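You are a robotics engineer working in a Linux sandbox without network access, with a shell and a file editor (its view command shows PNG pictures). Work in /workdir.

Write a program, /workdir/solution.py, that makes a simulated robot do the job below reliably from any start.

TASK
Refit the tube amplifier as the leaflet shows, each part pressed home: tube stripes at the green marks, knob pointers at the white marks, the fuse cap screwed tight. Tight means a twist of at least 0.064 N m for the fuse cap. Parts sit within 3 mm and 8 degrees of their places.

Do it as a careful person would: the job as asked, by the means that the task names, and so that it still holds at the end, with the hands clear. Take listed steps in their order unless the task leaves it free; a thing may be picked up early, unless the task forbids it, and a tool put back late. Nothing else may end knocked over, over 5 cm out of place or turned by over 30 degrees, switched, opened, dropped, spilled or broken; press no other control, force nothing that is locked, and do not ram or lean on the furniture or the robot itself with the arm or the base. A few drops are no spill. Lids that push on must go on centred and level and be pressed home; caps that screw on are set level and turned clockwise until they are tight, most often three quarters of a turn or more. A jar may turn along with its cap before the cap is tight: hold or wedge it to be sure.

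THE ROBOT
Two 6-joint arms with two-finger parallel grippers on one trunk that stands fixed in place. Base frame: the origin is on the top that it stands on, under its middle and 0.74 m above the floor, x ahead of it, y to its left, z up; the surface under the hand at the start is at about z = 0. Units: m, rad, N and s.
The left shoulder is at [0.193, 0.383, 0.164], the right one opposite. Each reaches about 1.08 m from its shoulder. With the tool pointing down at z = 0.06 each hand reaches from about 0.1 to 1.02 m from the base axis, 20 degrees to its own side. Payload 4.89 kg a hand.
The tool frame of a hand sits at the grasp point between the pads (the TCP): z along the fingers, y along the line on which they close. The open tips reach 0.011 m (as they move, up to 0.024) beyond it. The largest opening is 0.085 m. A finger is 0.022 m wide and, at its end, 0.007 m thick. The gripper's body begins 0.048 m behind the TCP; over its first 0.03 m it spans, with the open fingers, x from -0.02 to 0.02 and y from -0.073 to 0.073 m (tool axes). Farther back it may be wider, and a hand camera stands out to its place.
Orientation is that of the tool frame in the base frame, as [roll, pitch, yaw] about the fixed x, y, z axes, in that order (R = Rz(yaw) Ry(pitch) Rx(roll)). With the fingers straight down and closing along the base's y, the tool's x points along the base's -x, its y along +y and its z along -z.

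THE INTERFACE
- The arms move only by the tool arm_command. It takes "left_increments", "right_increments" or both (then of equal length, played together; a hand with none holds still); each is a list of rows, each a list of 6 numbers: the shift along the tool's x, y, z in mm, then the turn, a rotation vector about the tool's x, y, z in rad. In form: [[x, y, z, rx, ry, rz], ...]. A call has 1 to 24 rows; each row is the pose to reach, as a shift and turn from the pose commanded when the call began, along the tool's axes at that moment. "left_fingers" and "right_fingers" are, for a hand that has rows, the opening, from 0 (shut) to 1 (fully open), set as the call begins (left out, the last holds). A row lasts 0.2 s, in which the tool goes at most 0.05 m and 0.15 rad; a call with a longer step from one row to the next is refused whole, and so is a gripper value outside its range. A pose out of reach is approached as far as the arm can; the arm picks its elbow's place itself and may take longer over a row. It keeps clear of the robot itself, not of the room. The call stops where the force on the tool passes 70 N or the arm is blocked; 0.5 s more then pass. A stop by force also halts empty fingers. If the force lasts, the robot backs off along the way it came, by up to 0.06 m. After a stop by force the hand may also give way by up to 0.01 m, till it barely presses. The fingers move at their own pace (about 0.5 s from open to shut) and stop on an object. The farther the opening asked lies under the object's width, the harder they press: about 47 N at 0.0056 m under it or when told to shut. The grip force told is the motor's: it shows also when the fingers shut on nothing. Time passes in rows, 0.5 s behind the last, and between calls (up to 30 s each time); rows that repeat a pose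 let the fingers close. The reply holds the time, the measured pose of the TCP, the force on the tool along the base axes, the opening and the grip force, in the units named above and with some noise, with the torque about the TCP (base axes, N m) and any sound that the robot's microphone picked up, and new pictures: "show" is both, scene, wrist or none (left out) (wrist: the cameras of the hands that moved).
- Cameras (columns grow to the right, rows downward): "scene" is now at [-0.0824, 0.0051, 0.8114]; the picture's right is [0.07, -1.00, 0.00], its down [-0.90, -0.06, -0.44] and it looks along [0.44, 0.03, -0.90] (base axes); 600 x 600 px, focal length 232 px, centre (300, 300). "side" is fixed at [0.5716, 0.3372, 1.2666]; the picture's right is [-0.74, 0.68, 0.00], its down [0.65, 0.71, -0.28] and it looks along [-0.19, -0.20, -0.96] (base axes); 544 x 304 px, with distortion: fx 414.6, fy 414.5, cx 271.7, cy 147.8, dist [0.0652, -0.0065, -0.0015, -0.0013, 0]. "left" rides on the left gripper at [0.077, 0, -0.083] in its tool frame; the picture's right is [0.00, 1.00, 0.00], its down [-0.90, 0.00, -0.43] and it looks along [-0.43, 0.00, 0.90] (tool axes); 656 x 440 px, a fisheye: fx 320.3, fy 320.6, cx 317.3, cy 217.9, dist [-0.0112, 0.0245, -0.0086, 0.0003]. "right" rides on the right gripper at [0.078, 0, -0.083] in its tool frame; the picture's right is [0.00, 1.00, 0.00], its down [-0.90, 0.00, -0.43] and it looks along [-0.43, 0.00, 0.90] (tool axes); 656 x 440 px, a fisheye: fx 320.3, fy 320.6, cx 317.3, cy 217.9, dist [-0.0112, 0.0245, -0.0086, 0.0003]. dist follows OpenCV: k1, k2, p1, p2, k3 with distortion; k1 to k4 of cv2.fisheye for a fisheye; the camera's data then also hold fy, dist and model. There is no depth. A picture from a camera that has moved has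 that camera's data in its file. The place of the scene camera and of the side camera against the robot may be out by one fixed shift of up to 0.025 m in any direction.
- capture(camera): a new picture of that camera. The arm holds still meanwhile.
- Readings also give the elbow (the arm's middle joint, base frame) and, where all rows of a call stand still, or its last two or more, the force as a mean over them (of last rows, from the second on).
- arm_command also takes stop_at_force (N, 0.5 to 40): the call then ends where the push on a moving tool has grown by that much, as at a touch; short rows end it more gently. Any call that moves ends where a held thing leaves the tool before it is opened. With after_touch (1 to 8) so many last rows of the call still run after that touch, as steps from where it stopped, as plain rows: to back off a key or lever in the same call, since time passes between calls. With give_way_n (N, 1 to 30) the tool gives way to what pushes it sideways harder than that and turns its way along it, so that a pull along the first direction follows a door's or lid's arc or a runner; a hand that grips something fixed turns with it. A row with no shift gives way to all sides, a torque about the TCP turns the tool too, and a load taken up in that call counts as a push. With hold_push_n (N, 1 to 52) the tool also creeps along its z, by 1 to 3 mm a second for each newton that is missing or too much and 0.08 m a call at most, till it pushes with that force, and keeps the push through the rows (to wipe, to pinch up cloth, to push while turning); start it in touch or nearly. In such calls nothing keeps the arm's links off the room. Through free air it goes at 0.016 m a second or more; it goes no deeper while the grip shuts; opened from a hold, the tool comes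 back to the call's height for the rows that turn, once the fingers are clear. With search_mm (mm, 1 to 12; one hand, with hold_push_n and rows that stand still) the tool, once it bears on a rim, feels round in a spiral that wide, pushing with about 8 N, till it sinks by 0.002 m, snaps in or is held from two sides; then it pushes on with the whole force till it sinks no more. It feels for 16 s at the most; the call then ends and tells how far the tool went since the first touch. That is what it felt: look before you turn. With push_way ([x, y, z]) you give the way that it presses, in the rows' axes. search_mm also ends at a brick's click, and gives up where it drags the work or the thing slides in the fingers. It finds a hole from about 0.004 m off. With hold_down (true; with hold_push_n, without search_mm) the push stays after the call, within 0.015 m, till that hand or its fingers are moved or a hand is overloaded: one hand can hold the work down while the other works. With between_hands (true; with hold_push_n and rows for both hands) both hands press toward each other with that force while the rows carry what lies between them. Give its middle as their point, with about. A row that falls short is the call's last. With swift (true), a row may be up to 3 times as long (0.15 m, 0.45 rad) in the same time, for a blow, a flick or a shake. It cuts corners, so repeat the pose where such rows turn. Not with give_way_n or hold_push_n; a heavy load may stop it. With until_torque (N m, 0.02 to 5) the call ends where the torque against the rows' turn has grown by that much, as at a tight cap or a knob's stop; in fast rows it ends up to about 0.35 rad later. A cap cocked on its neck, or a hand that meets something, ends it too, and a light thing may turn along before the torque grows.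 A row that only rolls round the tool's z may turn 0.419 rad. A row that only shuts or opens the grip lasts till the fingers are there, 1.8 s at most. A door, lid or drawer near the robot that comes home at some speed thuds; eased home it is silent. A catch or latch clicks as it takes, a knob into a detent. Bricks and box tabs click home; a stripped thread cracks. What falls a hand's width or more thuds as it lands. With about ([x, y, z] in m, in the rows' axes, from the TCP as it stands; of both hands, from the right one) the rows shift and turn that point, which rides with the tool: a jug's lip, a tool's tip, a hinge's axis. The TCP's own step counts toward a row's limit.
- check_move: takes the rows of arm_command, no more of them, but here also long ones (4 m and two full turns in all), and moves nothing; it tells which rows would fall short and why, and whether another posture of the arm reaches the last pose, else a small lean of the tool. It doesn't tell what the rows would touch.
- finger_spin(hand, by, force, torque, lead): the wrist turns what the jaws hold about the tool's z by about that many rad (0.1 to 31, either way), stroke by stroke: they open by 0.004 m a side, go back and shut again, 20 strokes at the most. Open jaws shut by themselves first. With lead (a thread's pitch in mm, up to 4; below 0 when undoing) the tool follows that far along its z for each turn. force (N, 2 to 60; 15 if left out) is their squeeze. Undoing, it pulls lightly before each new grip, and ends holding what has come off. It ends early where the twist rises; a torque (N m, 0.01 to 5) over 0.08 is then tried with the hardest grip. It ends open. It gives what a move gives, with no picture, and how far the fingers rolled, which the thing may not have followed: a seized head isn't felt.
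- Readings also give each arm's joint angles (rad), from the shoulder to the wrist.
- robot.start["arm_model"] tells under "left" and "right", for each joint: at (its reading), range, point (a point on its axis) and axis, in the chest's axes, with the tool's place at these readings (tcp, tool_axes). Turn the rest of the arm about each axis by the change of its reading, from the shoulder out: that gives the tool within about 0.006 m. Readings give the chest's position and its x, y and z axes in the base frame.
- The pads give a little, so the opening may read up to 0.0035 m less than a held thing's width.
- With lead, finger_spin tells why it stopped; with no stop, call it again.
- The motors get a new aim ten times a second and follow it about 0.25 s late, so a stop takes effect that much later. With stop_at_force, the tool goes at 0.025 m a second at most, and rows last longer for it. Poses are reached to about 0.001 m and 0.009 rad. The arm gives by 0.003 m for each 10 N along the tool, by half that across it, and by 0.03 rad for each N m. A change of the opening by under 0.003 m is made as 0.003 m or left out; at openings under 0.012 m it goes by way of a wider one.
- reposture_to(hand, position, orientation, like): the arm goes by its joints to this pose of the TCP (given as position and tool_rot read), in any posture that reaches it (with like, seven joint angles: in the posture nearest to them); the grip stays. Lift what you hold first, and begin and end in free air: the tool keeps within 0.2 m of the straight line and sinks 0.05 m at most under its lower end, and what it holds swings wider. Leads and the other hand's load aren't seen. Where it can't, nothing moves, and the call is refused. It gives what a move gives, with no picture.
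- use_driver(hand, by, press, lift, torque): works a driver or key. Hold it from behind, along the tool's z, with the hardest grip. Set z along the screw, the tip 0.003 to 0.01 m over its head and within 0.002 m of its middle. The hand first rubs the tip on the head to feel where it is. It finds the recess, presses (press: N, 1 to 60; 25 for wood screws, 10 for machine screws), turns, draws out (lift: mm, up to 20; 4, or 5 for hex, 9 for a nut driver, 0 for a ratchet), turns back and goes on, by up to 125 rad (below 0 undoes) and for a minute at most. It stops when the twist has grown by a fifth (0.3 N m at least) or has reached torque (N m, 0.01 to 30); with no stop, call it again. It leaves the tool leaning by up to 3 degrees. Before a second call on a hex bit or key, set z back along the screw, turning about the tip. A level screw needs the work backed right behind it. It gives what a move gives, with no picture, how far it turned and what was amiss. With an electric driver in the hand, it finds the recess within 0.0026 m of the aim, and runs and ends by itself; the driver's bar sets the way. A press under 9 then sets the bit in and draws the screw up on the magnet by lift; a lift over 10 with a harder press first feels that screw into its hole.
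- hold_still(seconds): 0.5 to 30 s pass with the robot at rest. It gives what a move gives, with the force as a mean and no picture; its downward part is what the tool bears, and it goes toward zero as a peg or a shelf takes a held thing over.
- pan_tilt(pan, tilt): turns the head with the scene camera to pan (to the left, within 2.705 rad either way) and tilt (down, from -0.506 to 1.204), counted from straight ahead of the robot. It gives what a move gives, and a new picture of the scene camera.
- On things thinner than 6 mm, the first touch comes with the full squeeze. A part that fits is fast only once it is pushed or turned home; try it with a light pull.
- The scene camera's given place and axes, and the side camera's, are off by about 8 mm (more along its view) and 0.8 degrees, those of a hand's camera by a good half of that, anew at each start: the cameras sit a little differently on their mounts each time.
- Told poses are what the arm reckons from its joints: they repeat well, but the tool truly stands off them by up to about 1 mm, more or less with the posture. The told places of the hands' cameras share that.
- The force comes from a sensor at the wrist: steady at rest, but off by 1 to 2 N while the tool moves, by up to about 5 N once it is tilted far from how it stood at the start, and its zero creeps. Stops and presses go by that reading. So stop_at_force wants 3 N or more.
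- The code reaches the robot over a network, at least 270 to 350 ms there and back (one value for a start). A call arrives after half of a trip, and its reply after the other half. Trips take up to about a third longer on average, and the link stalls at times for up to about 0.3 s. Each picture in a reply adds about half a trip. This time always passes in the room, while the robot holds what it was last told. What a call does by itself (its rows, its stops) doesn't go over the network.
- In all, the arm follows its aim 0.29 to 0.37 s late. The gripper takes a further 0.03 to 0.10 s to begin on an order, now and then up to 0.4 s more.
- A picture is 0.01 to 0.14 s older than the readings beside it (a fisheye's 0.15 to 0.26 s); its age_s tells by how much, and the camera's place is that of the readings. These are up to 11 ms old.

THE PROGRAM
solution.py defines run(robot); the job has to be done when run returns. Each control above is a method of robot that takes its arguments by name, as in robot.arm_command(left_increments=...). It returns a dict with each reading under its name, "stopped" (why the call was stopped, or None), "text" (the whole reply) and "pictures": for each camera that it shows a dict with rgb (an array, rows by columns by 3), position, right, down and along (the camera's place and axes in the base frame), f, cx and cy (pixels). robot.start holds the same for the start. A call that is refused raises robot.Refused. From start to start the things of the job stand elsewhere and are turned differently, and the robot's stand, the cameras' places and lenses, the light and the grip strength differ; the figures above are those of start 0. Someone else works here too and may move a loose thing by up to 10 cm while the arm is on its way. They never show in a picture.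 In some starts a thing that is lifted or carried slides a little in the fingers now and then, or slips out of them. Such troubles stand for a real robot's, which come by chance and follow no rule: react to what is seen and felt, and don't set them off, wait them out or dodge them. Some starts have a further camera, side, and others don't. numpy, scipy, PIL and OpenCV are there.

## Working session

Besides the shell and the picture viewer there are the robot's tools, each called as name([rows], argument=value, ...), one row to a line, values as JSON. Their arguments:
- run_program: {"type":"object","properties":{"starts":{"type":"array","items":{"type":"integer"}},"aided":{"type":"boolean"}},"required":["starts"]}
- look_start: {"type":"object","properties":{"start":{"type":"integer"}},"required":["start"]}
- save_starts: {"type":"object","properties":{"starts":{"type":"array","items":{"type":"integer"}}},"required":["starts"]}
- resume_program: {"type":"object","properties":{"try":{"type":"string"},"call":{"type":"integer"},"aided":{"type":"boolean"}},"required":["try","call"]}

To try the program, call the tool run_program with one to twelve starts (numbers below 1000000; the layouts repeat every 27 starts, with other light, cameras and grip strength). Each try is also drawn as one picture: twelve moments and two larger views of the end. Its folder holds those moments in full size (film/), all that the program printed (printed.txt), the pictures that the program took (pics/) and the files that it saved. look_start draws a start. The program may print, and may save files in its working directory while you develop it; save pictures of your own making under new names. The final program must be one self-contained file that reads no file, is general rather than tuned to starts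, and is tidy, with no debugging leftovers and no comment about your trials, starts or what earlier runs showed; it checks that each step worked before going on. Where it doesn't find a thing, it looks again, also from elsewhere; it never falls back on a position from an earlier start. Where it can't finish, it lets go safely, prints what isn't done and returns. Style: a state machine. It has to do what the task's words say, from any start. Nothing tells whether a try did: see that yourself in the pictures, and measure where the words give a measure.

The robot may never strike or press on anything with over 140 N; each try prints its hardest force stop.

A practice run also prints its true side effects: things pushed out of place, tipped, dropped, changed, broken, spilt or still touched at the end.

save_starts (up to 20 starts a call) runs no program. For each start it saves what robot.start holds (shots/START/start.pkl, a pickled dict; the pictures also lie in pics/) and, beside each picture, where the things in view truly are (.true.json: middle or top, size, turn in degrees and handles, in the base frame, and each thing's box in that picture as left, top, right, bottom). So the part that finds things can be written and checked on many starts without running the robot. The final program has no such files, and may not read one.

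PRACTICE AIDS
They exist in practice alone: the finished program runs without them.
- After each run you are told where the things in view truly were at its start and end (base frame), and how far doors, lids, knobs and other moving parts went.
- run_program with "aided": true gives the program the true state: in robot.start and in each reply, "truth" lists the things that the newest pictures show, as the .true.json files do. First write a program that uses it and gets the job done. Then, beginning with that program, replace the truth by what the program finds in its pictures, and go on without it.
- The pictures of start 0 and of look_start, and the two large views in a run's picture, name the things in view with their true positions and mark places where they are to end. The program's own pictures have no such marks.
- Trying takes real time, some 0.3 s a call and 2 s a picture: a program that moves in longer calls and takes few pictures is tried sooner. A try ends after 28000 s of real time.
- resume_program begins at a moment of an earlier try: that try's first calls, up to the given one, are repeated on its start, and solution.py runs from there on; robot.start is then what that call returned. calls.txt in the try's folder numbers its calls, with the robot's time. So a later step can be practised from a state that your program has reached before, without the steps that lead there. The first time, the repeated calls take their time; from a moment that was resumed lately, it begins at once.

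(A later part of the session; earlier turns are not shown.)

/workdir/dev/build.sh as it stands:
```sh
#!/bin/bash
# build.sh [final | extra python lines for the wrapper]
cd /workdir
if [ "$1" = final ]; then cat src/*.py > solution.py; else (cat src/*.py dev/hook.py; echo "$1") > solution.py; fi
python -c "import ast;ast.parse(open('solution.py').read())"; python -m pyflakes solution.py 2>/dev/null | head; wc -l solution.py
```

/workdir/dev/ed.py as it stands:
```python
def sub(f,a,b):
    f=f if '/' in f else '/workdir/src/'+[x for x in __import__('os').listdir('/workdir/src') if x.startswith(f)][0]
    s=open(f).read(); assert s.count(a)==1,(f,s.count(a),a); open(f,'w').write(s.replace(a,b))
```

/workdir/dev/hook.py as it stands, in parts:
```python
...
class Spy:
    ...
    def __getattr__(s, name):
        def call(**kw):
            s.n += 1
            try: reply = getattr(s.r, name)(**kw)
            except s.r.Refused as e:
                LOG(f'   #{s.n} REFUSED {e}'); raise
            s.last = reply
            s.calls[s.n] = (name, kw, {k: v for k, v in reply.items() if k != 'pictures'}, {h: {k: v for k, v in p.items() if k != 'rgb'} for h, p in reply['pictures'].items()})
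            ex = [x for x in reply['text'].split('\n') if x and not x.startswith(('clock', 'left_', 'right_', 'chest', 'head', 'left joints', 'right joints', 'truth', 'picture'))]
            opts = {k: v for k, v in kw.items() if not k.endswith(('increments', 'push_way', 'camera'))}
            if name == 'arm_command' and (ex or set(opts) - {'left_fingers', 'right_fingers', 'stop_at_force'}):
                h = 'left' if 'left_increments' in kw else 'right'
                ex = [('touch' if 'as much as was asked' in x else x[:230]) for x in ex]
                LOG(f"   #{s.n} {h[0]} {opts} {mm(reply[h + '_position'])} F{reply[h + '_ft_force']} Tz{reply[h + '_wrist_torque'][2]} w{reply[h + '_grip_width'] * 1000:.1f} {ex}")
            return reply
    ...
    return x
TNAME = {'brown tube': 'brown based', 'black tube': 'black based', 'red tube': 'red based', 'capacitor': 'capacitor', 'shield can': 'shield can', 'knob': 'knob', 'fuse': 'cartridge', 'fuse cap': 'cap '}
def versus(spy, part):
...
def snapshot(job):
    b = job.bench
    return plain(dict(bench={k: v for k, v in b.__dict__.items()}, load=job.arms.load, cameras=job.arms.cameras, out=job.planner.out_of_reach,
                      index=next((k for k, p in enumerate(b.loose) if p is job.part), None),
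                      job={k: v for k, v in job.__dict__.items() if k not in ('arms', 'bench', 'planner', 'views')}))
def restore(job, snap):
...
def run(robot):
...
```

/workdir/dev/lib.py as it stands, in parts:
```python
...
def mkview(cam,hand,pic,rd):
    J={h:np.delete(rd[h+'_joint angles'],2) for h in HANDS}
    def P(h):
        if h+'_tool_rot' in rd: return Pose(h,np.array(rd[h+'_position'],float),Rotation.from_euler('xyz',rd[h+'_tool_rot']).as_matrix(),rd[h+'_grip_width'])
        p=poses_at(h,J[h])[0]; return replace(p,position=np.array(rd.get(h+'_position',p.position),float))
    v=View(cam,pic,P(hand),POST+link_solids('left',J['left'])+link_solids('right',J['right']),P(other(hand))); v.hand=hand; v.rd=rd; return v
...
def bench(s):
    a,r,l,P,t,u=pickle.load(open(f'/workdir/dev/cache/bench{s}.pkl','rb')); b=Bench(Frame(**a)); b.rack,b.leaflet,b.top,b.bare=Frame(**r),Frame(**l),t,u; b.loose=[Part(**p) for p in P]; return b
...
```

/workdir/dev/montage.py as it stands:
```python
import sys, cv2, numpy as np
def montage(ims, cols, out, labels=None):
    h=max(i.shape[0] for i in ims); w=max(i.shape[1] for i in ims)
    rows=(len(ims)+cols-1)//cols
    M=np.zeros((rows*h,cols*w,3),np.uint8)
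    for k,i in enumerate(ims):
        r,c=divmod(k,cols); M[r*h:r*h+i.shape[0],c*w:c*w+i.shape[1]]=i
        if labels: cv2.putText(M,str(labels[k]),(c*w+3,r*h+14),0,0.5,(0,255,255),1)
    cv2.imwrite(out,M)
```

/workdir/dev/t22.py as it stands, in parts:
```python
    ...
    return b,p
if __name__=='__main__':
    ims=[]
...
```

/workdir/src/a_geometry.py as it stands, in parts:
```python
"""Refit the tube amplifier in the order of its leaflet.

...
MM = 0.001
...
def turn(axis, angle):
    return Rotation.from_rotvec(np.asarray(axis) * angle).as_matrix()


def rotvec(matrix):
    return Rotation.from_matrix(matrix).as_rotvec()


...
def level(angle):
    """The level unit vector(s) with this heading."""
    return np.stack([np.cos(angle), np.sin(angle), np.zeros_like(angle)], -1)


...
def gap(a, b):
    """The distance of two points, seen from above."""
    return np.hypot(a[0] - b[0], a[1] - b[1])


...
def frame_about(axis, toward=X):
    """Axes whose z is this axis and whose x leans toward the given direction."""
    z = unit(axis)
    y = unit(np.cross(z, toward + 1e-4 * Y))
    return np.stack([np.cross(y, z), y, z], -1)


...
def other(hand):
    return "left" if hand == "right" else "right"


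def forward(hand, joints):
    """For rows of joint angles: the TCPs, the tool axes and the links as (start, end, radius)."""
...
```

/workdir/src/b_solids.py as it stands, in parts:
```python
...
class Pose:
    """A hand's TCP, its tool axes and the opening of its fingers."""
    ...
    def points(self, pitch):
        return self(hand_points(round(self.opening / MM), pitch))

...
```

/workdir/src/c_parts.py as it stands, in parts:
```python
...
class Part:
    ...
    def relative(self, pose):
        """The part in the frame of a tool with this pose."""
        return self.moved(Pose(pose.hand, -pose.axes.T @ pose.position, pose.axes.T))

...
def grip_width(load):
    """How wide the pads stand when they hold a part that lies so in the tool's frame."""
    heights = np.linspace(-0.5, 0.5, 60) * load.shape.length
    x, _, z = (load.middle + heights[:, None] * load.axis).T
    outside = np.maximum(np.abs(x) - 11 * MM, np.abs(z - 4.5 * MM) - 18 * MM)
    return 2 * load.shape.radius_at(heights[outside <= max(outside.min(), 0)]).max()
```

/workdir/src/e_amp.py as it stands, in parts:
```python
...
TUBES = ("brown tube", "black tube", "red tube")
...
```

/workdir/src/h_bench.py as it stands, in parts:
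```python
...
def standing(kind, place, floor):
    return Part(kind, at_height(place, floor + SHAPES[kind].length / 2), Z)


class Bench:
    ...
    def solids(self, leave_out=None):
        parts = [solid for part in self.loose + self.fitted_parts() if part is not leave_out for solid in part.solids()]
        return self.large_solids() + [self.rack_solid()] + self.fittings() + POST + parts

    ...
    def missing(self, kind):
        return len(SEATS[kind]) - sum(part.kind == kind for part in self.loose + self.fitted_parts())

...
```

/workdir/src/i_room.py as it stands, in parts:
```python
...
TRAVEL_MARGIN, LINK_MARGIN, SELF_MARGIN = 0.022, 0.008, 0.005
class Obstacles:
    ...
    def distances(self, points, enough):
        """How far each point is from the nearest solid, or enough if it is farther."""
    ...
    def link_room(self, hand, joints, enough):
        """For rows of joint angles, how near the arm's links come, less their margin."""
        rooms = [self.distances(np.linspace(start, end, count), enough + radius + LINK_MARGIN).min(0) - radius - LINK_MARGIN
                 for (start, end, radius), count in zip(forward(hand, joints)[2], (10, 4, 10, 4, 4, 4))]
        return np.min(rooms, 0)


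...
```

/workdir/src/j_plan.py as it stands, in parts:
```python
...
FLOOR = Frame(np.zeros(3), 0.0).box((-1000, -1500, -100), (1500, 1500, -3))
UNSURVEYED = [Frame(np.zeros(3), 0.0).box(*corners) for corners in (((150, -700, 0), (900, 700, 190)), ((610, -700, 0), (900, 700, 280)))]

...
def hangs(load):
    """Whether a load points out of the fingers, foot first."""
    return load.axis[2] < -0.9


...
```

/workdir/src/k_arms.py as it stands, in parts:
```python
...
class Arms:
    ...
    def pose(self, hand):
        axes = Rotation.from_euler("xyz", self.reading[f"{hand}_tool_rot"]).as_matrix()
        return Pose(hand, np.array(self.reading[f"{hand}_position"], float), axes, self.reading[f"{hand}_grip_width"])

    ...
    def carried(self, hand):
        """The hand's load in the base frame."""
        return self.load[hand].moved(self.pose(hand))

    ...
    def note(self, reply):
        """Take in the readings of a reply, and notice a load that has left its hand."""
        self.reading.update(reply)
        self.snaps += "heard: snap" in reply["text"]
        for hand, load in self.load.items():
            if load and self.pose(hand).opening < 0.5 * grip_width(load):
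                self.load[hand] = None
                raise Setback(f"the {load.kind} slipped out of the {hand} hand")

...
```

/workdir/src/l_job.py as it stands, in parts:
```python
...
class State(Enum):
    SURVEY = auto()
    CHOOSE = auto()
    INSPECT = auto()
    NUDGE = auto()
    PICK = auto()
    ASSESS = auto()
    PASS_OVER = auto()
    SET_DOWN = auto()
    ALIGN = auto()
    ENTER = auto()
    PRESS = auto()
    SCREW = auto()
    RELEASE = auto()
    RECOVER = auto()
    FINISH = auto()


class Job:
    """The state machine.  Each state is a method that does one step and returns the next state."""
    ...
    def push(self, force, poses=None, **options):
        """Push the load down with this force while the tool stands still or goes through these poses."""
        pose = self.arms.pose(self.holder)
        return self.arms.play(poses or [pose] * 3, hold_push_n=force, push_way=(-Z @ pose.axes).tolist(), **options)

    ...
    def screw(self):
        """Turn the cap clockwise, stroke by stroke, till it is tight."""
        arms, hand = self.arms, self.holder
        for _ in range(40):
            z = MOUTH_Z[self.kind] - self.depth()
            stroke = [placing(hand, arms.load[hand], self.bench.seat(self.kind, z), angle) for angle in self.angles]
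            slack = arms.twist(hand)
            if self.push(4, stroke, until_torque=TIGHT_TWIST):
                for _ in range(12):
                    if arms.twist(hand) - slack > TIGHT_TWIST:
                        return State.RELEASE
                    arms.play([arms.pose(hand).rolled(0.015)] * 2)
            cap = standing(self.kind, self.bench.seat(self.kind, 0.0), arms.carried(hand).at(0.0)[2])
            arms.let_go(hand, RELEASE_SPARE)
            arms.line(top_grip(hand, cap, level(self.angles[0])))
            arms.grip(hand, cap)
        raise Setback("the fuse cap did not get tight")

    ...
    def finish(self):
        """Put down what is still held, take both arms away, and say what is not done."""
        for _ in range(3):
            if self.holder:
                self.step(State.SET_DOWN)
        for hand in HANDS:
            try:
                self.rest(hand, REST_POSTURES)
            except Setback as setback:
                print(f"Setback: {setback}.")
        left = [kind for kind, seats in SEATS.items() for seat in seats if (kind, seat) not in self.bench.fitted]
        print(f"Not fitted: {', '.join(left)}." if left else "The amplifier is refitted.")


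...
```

```bash
cd /workdir; cat runs/015_start0/log.txt; python - <<'EOF'
import sys; sys.path.insert(0,'dev')
from ed import sub
sub('dev/hook.py',"if k not in ('arms', 'bench', 'planner', 'views')}","if k not in ('arms', 'bench', 'planner', 'views') and not callable(v)}")
EOF
cat > dev/dry.py <<'EOF'
from lib import *
import lib
from multiprocessing import Pool
class Fake:
    class Refused(Exception): pass
    def __init__(s,layout):
        st=pickle.load(open(f'/workdir/shots/{layout}/start.pkl','rb')) if os.path.exists(f'/workdir/shots/{layout}/start.pkl') else pickle.load(open('/workdir/shots/0/start.pkl','rb'))
        s.start={k:v for k,v in st.items() if k!='pictures'}; s.r=dict(s.start); s.t=0; s.n=0; s.turned=0; s.log=[]; s.worst={}
    def reply(s,text='',stopped=None): s.n+=1; s.t+=0.9; return dict(s.r,text=text,stopped=stopped,pictures={})
    def capture(s,camera): s.t+=1; return s.reply()
    def arm_command(s,**kw):
        h='left' if 'left_increments' in kw else 'right'; job=s.job; p0=job.arms.pose(h); rows=np.array(kw[h+'_increments']); prev=np.zeros(6); text=''; stopped=None
        assert 1<=len(rows)<=24
        if h+'_fingers' in kw:
            w=kw[h+'_fingers']*0.085
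            if w==0 and s.state!='NUDGE':
                part=job.arms.carried(other(h)) if job.arms.load[other(h)] else (job.part if s.state=='PICK' else standing('fuse cap',p0.position,0.07))
                w=grip_width(part.relative(p0))
            s.r[h+'_grip_width']=w
        obst=Obstacles(job.planner.solids(job.part if s.state in('PICK','NUDGE') else None)+job.arms.solids(other(h))[:12]); q0=p0.joints
        for r in rows:
            if np.linalg.norm(r[:3]-prev[:3])>50 or np.linalg.norm(rotvec(turn(prev[3:],1).T@turn(r[3:],1)))>0.15: s.log.append(f'LONG ROW in {s.state}')
            s.t+=max(0.2,np.linalg.norm(r[:3]-prev[:3])/25 if 'stop_at_force' in kw else 0); prev=r
            p=Pose(h,p0(r[:3]*MM),p0.axes@turn(r[3:],1),s.r[h+'_grip_width'])
            if p.joints is None: s.log.append(f'no ik {s.state} {p.position.round(3)}'); continue
            if q0 is not None and np.abs(p.joints-q0).max()>0.6: s.log.append(f'joint jump {s.state} {(p.joints-q0).round(2)}')
            q0=p.joints
            room=min(obst.room(p.points(12),0.02),obst.link_room(h,p.joints,0.02)[0]+LINK_MARGIN)
            if room<0.0005: s.log.append(f'TOUCH {s.state} {job.kind} {h} {room*1000:.0f} {p.position.round(3)}')
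            s.r[h+'_position'],s.r[h+'_tool_rot'],s.r[h+'_joint angles']=p.position,Rotation.from_matrix(p.axes).as_euler('xyz'),np.insert(p.joints,2,0)
        s.r[h+'_wrist_torque']=[0,0,0.0]
        if 'hold_push_n' in kw and s.state=='PRESS': text='heard: snap'
        if 'until_torque' in kw:
            s.turned+=np.ptp(job.angles)
            if s.turned>13: stopped='torque'; s.r[h+'_wrist_torque']=[0,0,0.3]; s.log.append(f'arc {np.degrees(job.angles[0]):.0f}..{np.degrees(job.angles[-1]):.0f}') if np.ptp(job.angles)<0.5 else 0
        return s.reply(text,stopped)
def one(layout):
    t0=time.process_time(); F=Fake(layout); job=F.job=Job(F); B=bench(layout); rnd=np.random.default_rng(layout); seq=[]
    for p in B.loose:
        if p.kind=='knob': p.mark=level(rnd.uniform(-3.14,3.14))
        if p.kind in TUBES and p.is_upright: p.mark=level(np.pi+rnd.uniform(-.78,.78))
    while B.missing('knob'): B.loose.append(standing('knob',(0.2,-0.1),0))
    job.arms.look=lambda h:F.capture(h); job.calibrate=lambda v:setattr(job.bench,'amplifier',B.amplifier); job.find_amplifier_again=lambda v:0
    job.bench.survey=lambda v:job.bench.__dict__.update({k:getattr(B,k) for k in('rack','leaflet','top','bare','loose')})
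    def sight(h): job.views=[0]; return True
    def measure(h,v):
        l=job.arms.load[h]
        if l.kind in TUBES and l.mark is None and rnd.random()<0.8: l.mark=frame_about(l.axis)@level(rnd.uniform(-3.14,3.14))
        return job.arms.carried(h)
    job.sight,job.measure=sight,measure; lib.locate=lambda v,a,*_:(a,5); lib.top_evidence=lambda *a:1.0; lib.print=lambda x:F.log.append(f'[{job.kind}] '+x)
    step=job.step
    def st(x): F.state=x.name; seq.append(x.name); return step(x)
    job.step=st; job.run()
    out=list(dict.fromkeys(x for x in F.log if 'refitted' not in x))
    print(layout,f'cpu{time.process_time()-t0:.0f} t{F.t:.0f} n{F.n}',{k:seq.count(k) for k in('PASS_OVER','NUDGE','SET_DOWN','RECOVER') if k in seq},out[:7],len(out) if len(out)>7 else '',flush=True)
if __name__=='__main__':
    L=[int(a) for a in sys.argv[1:]] or range(27)
    one(L[0]) if len(L)==1 else Pool(2).map(one,L,1)
EOF
cd dev; export OMP_NUM_THREADS=1 OPENBLAS_NUM_THREADS=1; python dry.py 0
```

```text
#0 t0 cpu1 SURVEY brown tube 0
!! Setback: the left arm fell short of [0.402 0.635 0.4  ].
   missing [('brown tube', 1), ('capacitor', 2), ('black tube', 4), ('red tube', 3), ('shield can', 3), ('fuse', 1), ('fuse cap', 1), ('knob', 4)] mem101
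!! Traceback (most recent call last):
  File "solution.py", line 2143, in run
    try: job.run()
         ~~~~~~~^^
  File "solution.py", line 1676, in run
    state = self.step(state)
  File "solution.py", line 2125, in step_
    if state.name in ('SURVEY', 'RELEASE', 'RECOVER'): save()
                                                       ~~~~^^
  File "solution.py", line 2115, in save
    def save(): pickle.dump(dict(calls=spy.calls, snaps=snaps, events=events), open('dev.pkl', 'wb'))
                ~~~~~~~~~~~^^^^^^^^^^^^^^^^^^^^^^^^^^^^^^^^^^^^^^^^^^^^^^^^^^^^^^^^^^^^^^^^^^^^^^^^^^
AttributeError: Can't get local object 'run.<locals>.step_'

0 cpu3 t5 n1 {'RECOVER': 5} ['[brown tube] Setback: the left arm fell short of [0.402 0.635 0.4  ].', 'TOUCH SURVEY brown tube right -6 [ 0.557 -0.425  0.368]', 'TOUCH SURVEY brown tube right -18 [ 0.541 -0.464  0.374]', 'TOUCH SURVEY brown tube right -30 [ 0.522 -0.502  0.379]', 'TOUCH SURVEY brown tube right -41 [ 0.5   -0.537  0.385]', 'TOUCH SURVEY brown tube right -52 [ 0.474 -0.571  0.39 ]', 'TOUCH SURVEY brown tube right -63 [ 0.444 -0.601  0.395]'] 11
```

```bash
cd /workdir/dev; export OMP_NUM_THREADS=1 OPENBLAS_NUM_THREADS=1; python - <<'EOF'
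from lib import *
print(sorted((round(gap(p.middle,(0.06,0.42)),3),s,p.kind) for s in range(27) for p in bench(s).loose if p.is_upright and p.kind in('black tube','brown tube'))[:6])
from ed import sub
sub('i','''        rooms = [self.distances(np.linspace(start, end, count), enough + radius + LINK_MARGIN).min(0) - radius - LINK_MARGIN
                 for (start, end, radius), count in zip(forward(hand, joints)[2], (10, 4, 10, 4, 4, 4))]
''','''        rooms = [self.distances(np.linspace(end, start, count, endpoint=k > 0), enough + radius + LINK_MARGIN).min(0) - radius - LINK_MARGIN
                 for k, ((start, end, radius), count) in enumerate(zip(forward(hand, joints)[2], (7, 4, 10, 4, 4, 4)))]
''')
sub('i','''how near the arm's links come, less their margin."""''','''how near the arm's links above the shoulder come, less their margin."""''')
sub('j','((150, -700, 0), (900, 700, 190))','((280, -700, 0), (900, 700, 190))')
EOF
python dry.py 0
```

```text
[(np.float64(0.174), 18, 'black tube'), (np.float64(0.184), 10, 'black tube'), (np.float64(0.187), 14, 'black tube'), (np.float64(0.189), 24, 'black tube'), (np.float64(0.194), 26, 'black tube'), (np.float64(0.21), 13, 'black tube')]
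0 cpu10 t606 n222 {'PASS_OVER': 10, 'SET_DOWN': 10} ['TOUCH PASS_OVER brown tube right -4 [ 0.451 -0.154  0.353]', 'TOUCH PASS_OVER brown tube right -7 [ 0.431 -0.116  0.349]', 'TOUCH PASS_OVER brown tube right -4 [ 0.407 -0.081  0.344]', 'TOUCH PASS_OVER brown tube right -6 [ 0.381 -0.048  0.339]', 'TOUCH PASS_OVER brown tube right -25 [ 0.351 -0.017  0.335]', 'TOUCH PASS_OVER brown tube right -51 [0.319 0.011 0.33 ]', 'TOUCH PASS_OVER brown tube right -48 [0.313 0.016 0.329]'] 22
```

```bash
cd /workdir/dev; export OMP_NUM_THREADS=1 OPENBLAS_NUM_THREADS=1; python - <<'EOF'
from ed import sub
sub('j','(Y if hangs(load) else -Y)','(-Y if hangs(load) else Y)')
EOF
python dry.py 0 2
```

```text
0 cpu39 t1316 n555 {'PASS_OVER': 6} [] 
2 cpu41 t1487 n607 {'PASS_OVER': 10, 'NUDGE': 1, 'SET_DOWN': 2, 'RECOVER': 1} ['[shield can] Setback: the right arm fell short of [0.097 0.152 0.053].'] 
```

```bash
cd /workdir; dev/build.sh; cd dev; export OMP_NUM_THREADS=1 OPENBLAS_NUM_THREADS=1; nohup python dry.py > ../v/dry.txt 2>&1 &
```

```text
2146 solution.py
```

run_program(starts=[0], aided=true)

```text
start 0: the program crashed; ended at 100 s after 50 calls; force stops 0; side effects: none; picture: runs/016_start0/film.png
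truly, at the start (base frame, m): cartridge fuse middle [0.25, 0.322, 0.02], turned -98.0 degrees; brown based tube middle [0.563, 0.341, 0.02], turned 46.0 degrees; blue capacitor middle [0.514, -0.219, 0.015], turned 169.0 degrees; blue capacitor middle [0.535, 0.003, 0.015], turned 180.0 degrees; black based tube middle [0.399, 0.435, 0.055], turned -128.0 degrees; black based tube middle [0.381, 0.305, 0.055], turned -86.0 degrees; black based tube middle [0.325, 0.379, 0.055], turned -63.0 degrees; black based tube middle [0.268, 0.453, 0.055], turned -113.0 degrees; red based tube middle [0.333, 0.444, 0.042], turned -73.0 degrees; shield can middle [0.528, -0.299, 0.019], turned -165.0 degrees; red based tube middle [0.316, 0.313, 0.042], turned -133.0 degrees; shield can middle [0.422, -0.219, 0.019], turned -78.0 degrees; red based tube middle [0.259, 0.388, 0.042], turned -90.0 degrees; shield can middle [0.528, -0.452, 0.019], turned 146.0 degrees; pointer knob middle [0.215, -0.161, 0.01], turned 94.0 degrees; pointer knob middle [0.086, -0.162, 0.01], turned -51.0 degrees
truly, at the end (base frame, m): cartridge fuse middle [0.25, 0.322, 0.02], turned -98.0 degrees; brown based tube middle [0.563, 0.341, 0.02], turned 46.0 degrees; blue capacitor middle [0.514, -0.219, 0.015], turned 169.0 degrees; blue capacitor middle [0.535, 0.003, 0.015], turned 180.0 degrees; black based tube middle [0.399, 0.435, 0.055], turned -128.0 degrees; black based tube middle [0.381, 0.305, 0.055], turned -86.0 degrees; black based tube middle [0.325, 0.379, 0.055], turned -63.0 degrees; black based tube middle [0.268, 0.453, 0.055], turned -113.0 degrees; red based tube middle [0.333, 0.444, 0.042], turned -73.0 degrees; shield can middle [0.528, -0.299, 0.019], turned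 -165.0 degrees; red based tube middle [0.316, 0.313, 0.042], turned -133.0 degrees; shield can middle [0.422, -0.219, 0.019], turned -78.0 degrees; red based tube middle [0.259, 0.388, 0.042], turned -90.0 degrees; shield can middle [0.528, -0.452, 0.019], turned 146.0 degrees; pointer knob middle [0.215, -0.161, 0.01], turned 94.0 degrees; pointer knob middle [0.086, -0.162, 0.01], turned -51.0 degrees
Traceback (most recent call last):
  File "solution.py", line 2143, in run
    try: job.run()
         ~~~~~~~^^
  File "solution.py", line 1676, in run
    state = self.step(state)
  File "solution.py", line 2121, in step_
    LOG(f"#{spy.n} t{spy.last['clock']:.0f} cpu{time.process_time():.0f} {state.name} {job.kind} {len(job.bench.fitted)}" + (f' {mm(job.part.middle)}' if state.name == 'INSPECT' else ''))
                     ~~~~~~~~^^^^^^^^^
KeyError: 'clock'
```

```bash
cd /workdir && ls && wc -l src/* && cat dev/hook.py && cat dev/build.sh && tail -40 v/dry.txt && tail -5 v/mon.txt
```

```text
__pycache__
bak
dev
pics
runs
shots
solution.py
src
start0
v
   145 src/a_geometry.py
   143 src/b_solids.py
    94 src/c_parts.py
   146 src/d_camera.py
   116 src/e_amp.py
   229 src/f_fit.py
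   118 src/g_find.py
   145 src/h_bench.py
    91 src/i_room.py
   275 src/j_plan.py
   125 src/k_arms.py
   427 src/l_job.py
  2054 total


# ================================================================ development wrapper (not part of the final program)
import pickle, time, traceback, resource
RESUME = None
STOP_AFTER = None
class Spy:
    def __init__(s, robot):
        s.r, s.start, s.Refused, s.n, s.calls, s.last = robot, robot.start, robot.Refused, 0, {}, robot.start
    def __getattr__(s, name):
        def call(**kw):
            s.n += 1
            try: reply = getattr(s.r, name)(**kw)
            except s.r.Refused as e:
                LOG(f'   #{s.n} REFUSED {e}'); raise
            s.last = reply
            s.calls[s.n] = (name, kw, {k: v for k, v in reply.items() if k != 'pictures'}, {h: {k: v for k, v in p.items() if k != 'rgb'} for h, p in reply['pictures'].items()})
            ex = [x for x in reply['text'].split('\n') if x and not x.startswith(('clock', 'left_', 'right_', 'chest', 'head', 'left joints', 'right joints', 'truth', 'picture'))]
            opts = {k: v for k, v in kw.items() if not k.endswith(('increments', 'push_way', 'camera'))}
            if name == 'arm_command' and (ex or set(opts) - {'left_fingers', 'right_fingers', 'stop_at_force'}):
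                h = 'left' if 'left_increments' in kw else 'right'
                ex = [('touch' if 'as much as was asked' in x else x[:230]) for x in ex]
                LOG(f"   #{s.n} {h[0]} {opts} {mm(reply[h + '_position'])} F{reply[h + '_ft_force']} Tz{reply[h + '_wrist_torque'][2]} w{reply[h + '_grip_width'] * 1000:.1f} {ex}")
            return reply
        return call
def mm(v): return '(' + ' '.join(f'{x * 1000:.1f}' for x in v) + ')'
def dg(v): return 'None' if v is None else f'{np.degrees(heading(v)):.1f}'
def LOG(x):
    with open('log.txt', 'a') as f: f.write(x + '\n')
def plain(x):
    if isinstance(x, (Part, Frame, Camera)): return (type(x).__name__, {k: plain(v) for k, v in x.__dict__.items()})
    if isinstance(x, Pose): return ('Pose', {k: getattr(x, k) for k in ('hand', 'position', 'axes', 'opening')})
    if isinstance(x, list): return [plain(v) for v in x]
    if isinstance(x, dict): return {k: plain(v) for k, v in x.items()}
    return x
def fancy(x):
    if isinstance(x, tuple) and len(x) == 2 and isinstance(x[0], str) and x[0] in ('Part', 'Frame', 'Camera', 'Pose'): return globals()[x[0]](**{k: fancy(v) for k, v in x[1].items()})
    if isinstance(x, list): return [fancy(v) for v in x]
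    if isinstance(x, dict): return {k: fancy(v) for k, v in x.items()}
    return x
TNAME = {'brown tube': 'brown based', 'black tube': 'black based', 'red tube': 'red based', 'capacitor': 'capacitor', 'shield can': 'shield can', 'knob': 'knob', 'fuse': 'cartridge', 'fuse cap': 'cap '}
def versus(spy, part):
    T = [t for t in spy.last.get('truth', []) if TNAME[part.kind] in t['name'] + ' ' and np.linalg.norm(t['centre'] - part.middle) < 0.04]
    if not T: return ''
    t = min(T, key=lambda t: np.linalg.norm(t['centre'] - part.middle))
    return f" | err{mm(part.middle - t['centre'])} yaw{t['yaw']} tilt{t['tilt']}"
def snapshot(job):
    b = job.bench
    return plain(dict(bench={k: v for k, v in b.__dict__.items()}, load=job.arms.load, cameras=job.arms.cameras, out=job.planner.out_of_reach,
                      index=next((k for k, p in enumerate(b.loose) if p is job.part), None),
                      job={k: v for k, v in job.__dict__.items() if k not in ('arms', 'bench', 'planner', 'views') and not callable(v)}))
def restore(job, snap):
    snap = fancy(snap); job.bench.__dict__.update(snap['bench']); job.arms.load, job.arms.cameras, job.planner.out_of_reach = snap['load'], snap['cameras'], snap['out']
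    job.__dict__.update(snap['job'])
    if snap['index'] is not None: job.part = job.bench.loose[snap['index']]
def run(robot):
    spy = Spy(robot); job = Job(spy); snaps, events = [], []; first = [None]
    if RESUME:
        n, name, snap = [x for x in pickle.load(open(f'/workdir/runs/{RESUME[0]}/dev.pkl', 'rb'))['snaps'] if x[0] == RESUME[1]][0]
        restore(job, snap); spy.n = n; first[0] = State[name]
    def save(): pickle.dump(dict(calls=spy.calls, snaps=snaps, events=events), open('dev.pkl', 'wb'))
    step, look, sight, measure, loc, ends = job.step, job.arms.look, job.sight, job.measure, locate, top_evidence
    def step_(state):
        if first[0]: state, first[0] = first[0], None
        if STOP_AFTER and len(job.bench.fitted) >= STOP_AFTER: return State.FINISH
        snaps.append((spy.n, state.name, snapshot(job)))
        LOG(f"#{spy.n} t{spy.last['clock']:.0f} cpu{time.process_time():.0f} {state.name} {job.kind} {len(job.bench.fitted)}" + (f' {mm(job.part.middle)}' if state.name == 'INSPECT' else ''))
        out = step(state)
        if state.name == 'SURVEY': LOG(f"   missing {[(k, job.bench.missing(k)) for k in SEATS if job.bench.missing(k)]} mem{resource.getrusage(0).ru_maxrss // 1024}")
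        if state.name in ('ENTER', 'PRESS') and job.holder: LOG(f'   depth {job.depth() * 1000:.1f}')
        if state.name in ('SURVEY', 'RELEASE', 'RECOVER'): save()
        return out
    def look_(hand):
        view = look(hand); view.n = spy.n; return view
    def sight_(hand):
        before = job.part; ok = sight(hand); p = job.part
        events.append(('sight', [spy.n], plain(before), plain(p), ok))
        LOG(f'   #{spy.n} sight {hand[0]} {ok} d{mm(p.middle - before.middle)} s{p.score:.2f} ax{dg(p.axis)} mark{dg(p.mark)}' + versus(spy, p)); return ok
    def measure_(hand, views, *a, **k):
        before = job.arms.load[hand]; p = measure(hand, views, *a, **k); l = job.arms.load[hand]
        events.append(('measure', [v.n for v in views], hand, plain(before), plain(l)))
        LOG(f'   #{spy.n} measure {hand[0]} foot{mm(l.at(0))} d{mm(l.at(0) - before.at(0))} ax{mm(l.axis)} s{p.score:.2f} mark{dg(l.mark)} world{dg(p.mark)}' + versus(spy, p)); return p
    def loc_(views, amp, *a):
        f, c = loc(views, amp, *a); LOG(f'   locate n{c} d{mm(f.origin - amp.origin)} a{np.degrees(f.angle):.2f}'); return f, c
    def ends_(*a):
        e = ends(*a); LOG(f'   ends {e:.2f}'); return e
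    job.step, job.arms.look, job.sight, job.measure = step_, look_, sight_, measure_
    globals().update(locate=loc_, top_evidence=ends_, print=lambda *a: LOG('!! ' + ' '.join(map(str, a))))
    try: job.run()
    except Exception: LOG('!! ' + traceback.format_exc()); raise
    finally: save()
#!/bin/bash
# build.sh [final | extra python lines for the wrapper]
cd /workdir
if [ "$1" = final ]; then cat src/*.py > solution.py; else (cat src/*.py dev/hook.py; echo "$1") > solution.py; fi
python -c "import ast;ast.parse(open('solution.py').read())"; python -m pyflakes solution.py 2>/dev/null | head; wc -l solution.py
1 cpu34 t1429 n592 {'PASS_OVER': 9} [] 
0 cpu39 t1316 n555 {'PASS_OVER': 6} [] 
3 cpu26 t1466 n598 {'PASS_OVER': 9} [] 
2 cpu38 t1487 n607 {'PASS_OVER': 10, 'NUDGE': 1, 'SET_DOWN': 2, 'RECOVER': 1} ['[shield can] Setback: the right arm fell short of [0.097 0.152 0.053].'] 
4 cpu33 t1546 n622 {'PASS_OVER': 9, 'NUDGE': 1, 'SET_DOWN': 1} ['TOUCH RELEASE red tube left 0 [0.304 0.05  0.123]'] 
5 cpu42 t1422 n596 {'PASS_OVER': 10} [] 
6 cpu34 t1552 n632 {'PASS_OVER': 10, 'SET_DOWN': 2} [] 
7 cpu31 t1495 n611 {'PASS_OVER': 10} [] 
8 cpu37 t1491 n618 {'PASS_OVER': 11} [] 
9 cpu31 t1532 n620 {'PASS_OVER': 9, 'SET_DOWN': 2} [] 
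10 cpu32 t1424 n586 {'PASS_OVER': 8} [] 
11 cpu56 t1676 n682 {'PASS_OVER': 15, 'SET_DOWN': 1} ['no ik SET_DOWN [0.109 0.14  0.028]'] 
12 cpu50 t1585 n634 {'PASS_OVER': 10, 'NUDGE': 1, 'SET_DOWN': 1} [] 
14 cpu29 t1490 n606 {'PASS_OVER': 9, 'NUDGE': 1} ['TOUCH SURVEY brown tube right -1 [ 0.653 -0.281  0.29 ]'] 
13 cpu50 t1535 n633 {'PASS_OVER': 11, 'NUDGE': 1, 'SET_DOWN': 1} [] 
15 cpu35 t1601 n651 {'PASS_OVER': 13, 'SET_DOWN': 2} [] 
16 cpu43 t1564 n633 {'PASS_OVER': 11, 'SET_DOWN': 1} [] 
17 cpu23 t1423 n593 {'PASS_OVER': 9, 'SET_DOWN': 1} [] 
18 cpu25 t1461 n603 {'PASS_OVER': 10} [] 
19 cpu46 t1468 n600 {'PASS_OVER': 9, 'SET_DOWN': 1} [] 
20 cpu38 t1507 n607 {'PASS_OVER': 8, 'SET_DOWN': 1} [] 
21 cpu23 t1507 n612 {'PASS_OVER': 10} [] 
22 cpu42 t1518 n618 {'PASS_OVER': 10} [] 
23 cpu32 t1438 n584 {'PASS_OVER': 9, 'NUDGE': 1} ['TOUCH SCREW fuse cap left -0 [ 0.304 -0.145  0.1  ]', 'TOUCH SCREW fuse cap left -1 [ 0.304 -0.145  0.1  ]', 'TOUCH SCREW fuse cap left -2 [ 0.304 -0.145  0.1  ]', 'TOUCH RELEASE fuse cap left -2 [ 0.304 -0.145  0.1  ]'] 
24 cpu22 t1382 n577 {'PASS_OVER': 8} [] 
25 cpu40 t2166 n860 {'PASS_OVER': 11, 'NUDGE': 5, 'SET_DOWN': 1, 'RECOVER': 1} ['[black tube] Setback: the right arm fell short of [-0.012  0.254  0.086].', '[knob] There is no way to grip the knob.', '[knob] Not fitted: knob.'] 
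26 cpu56 t1478 n602 {'PASS_OVER': 8, 'NUDGE': 1} [] 
 1048  0.0 line_io_tools/binary_backend --uid 1000 --gid 1000 --startup-timeout 60 --env {"AWS_CA_BU
    0  0.0 [kthreadd]
    0  0.0 [pool_workqueue_release]
    0  0.0 [kworker/R-rcu_gp]
    0  0.0 [kworker/R-sync_wq]
```

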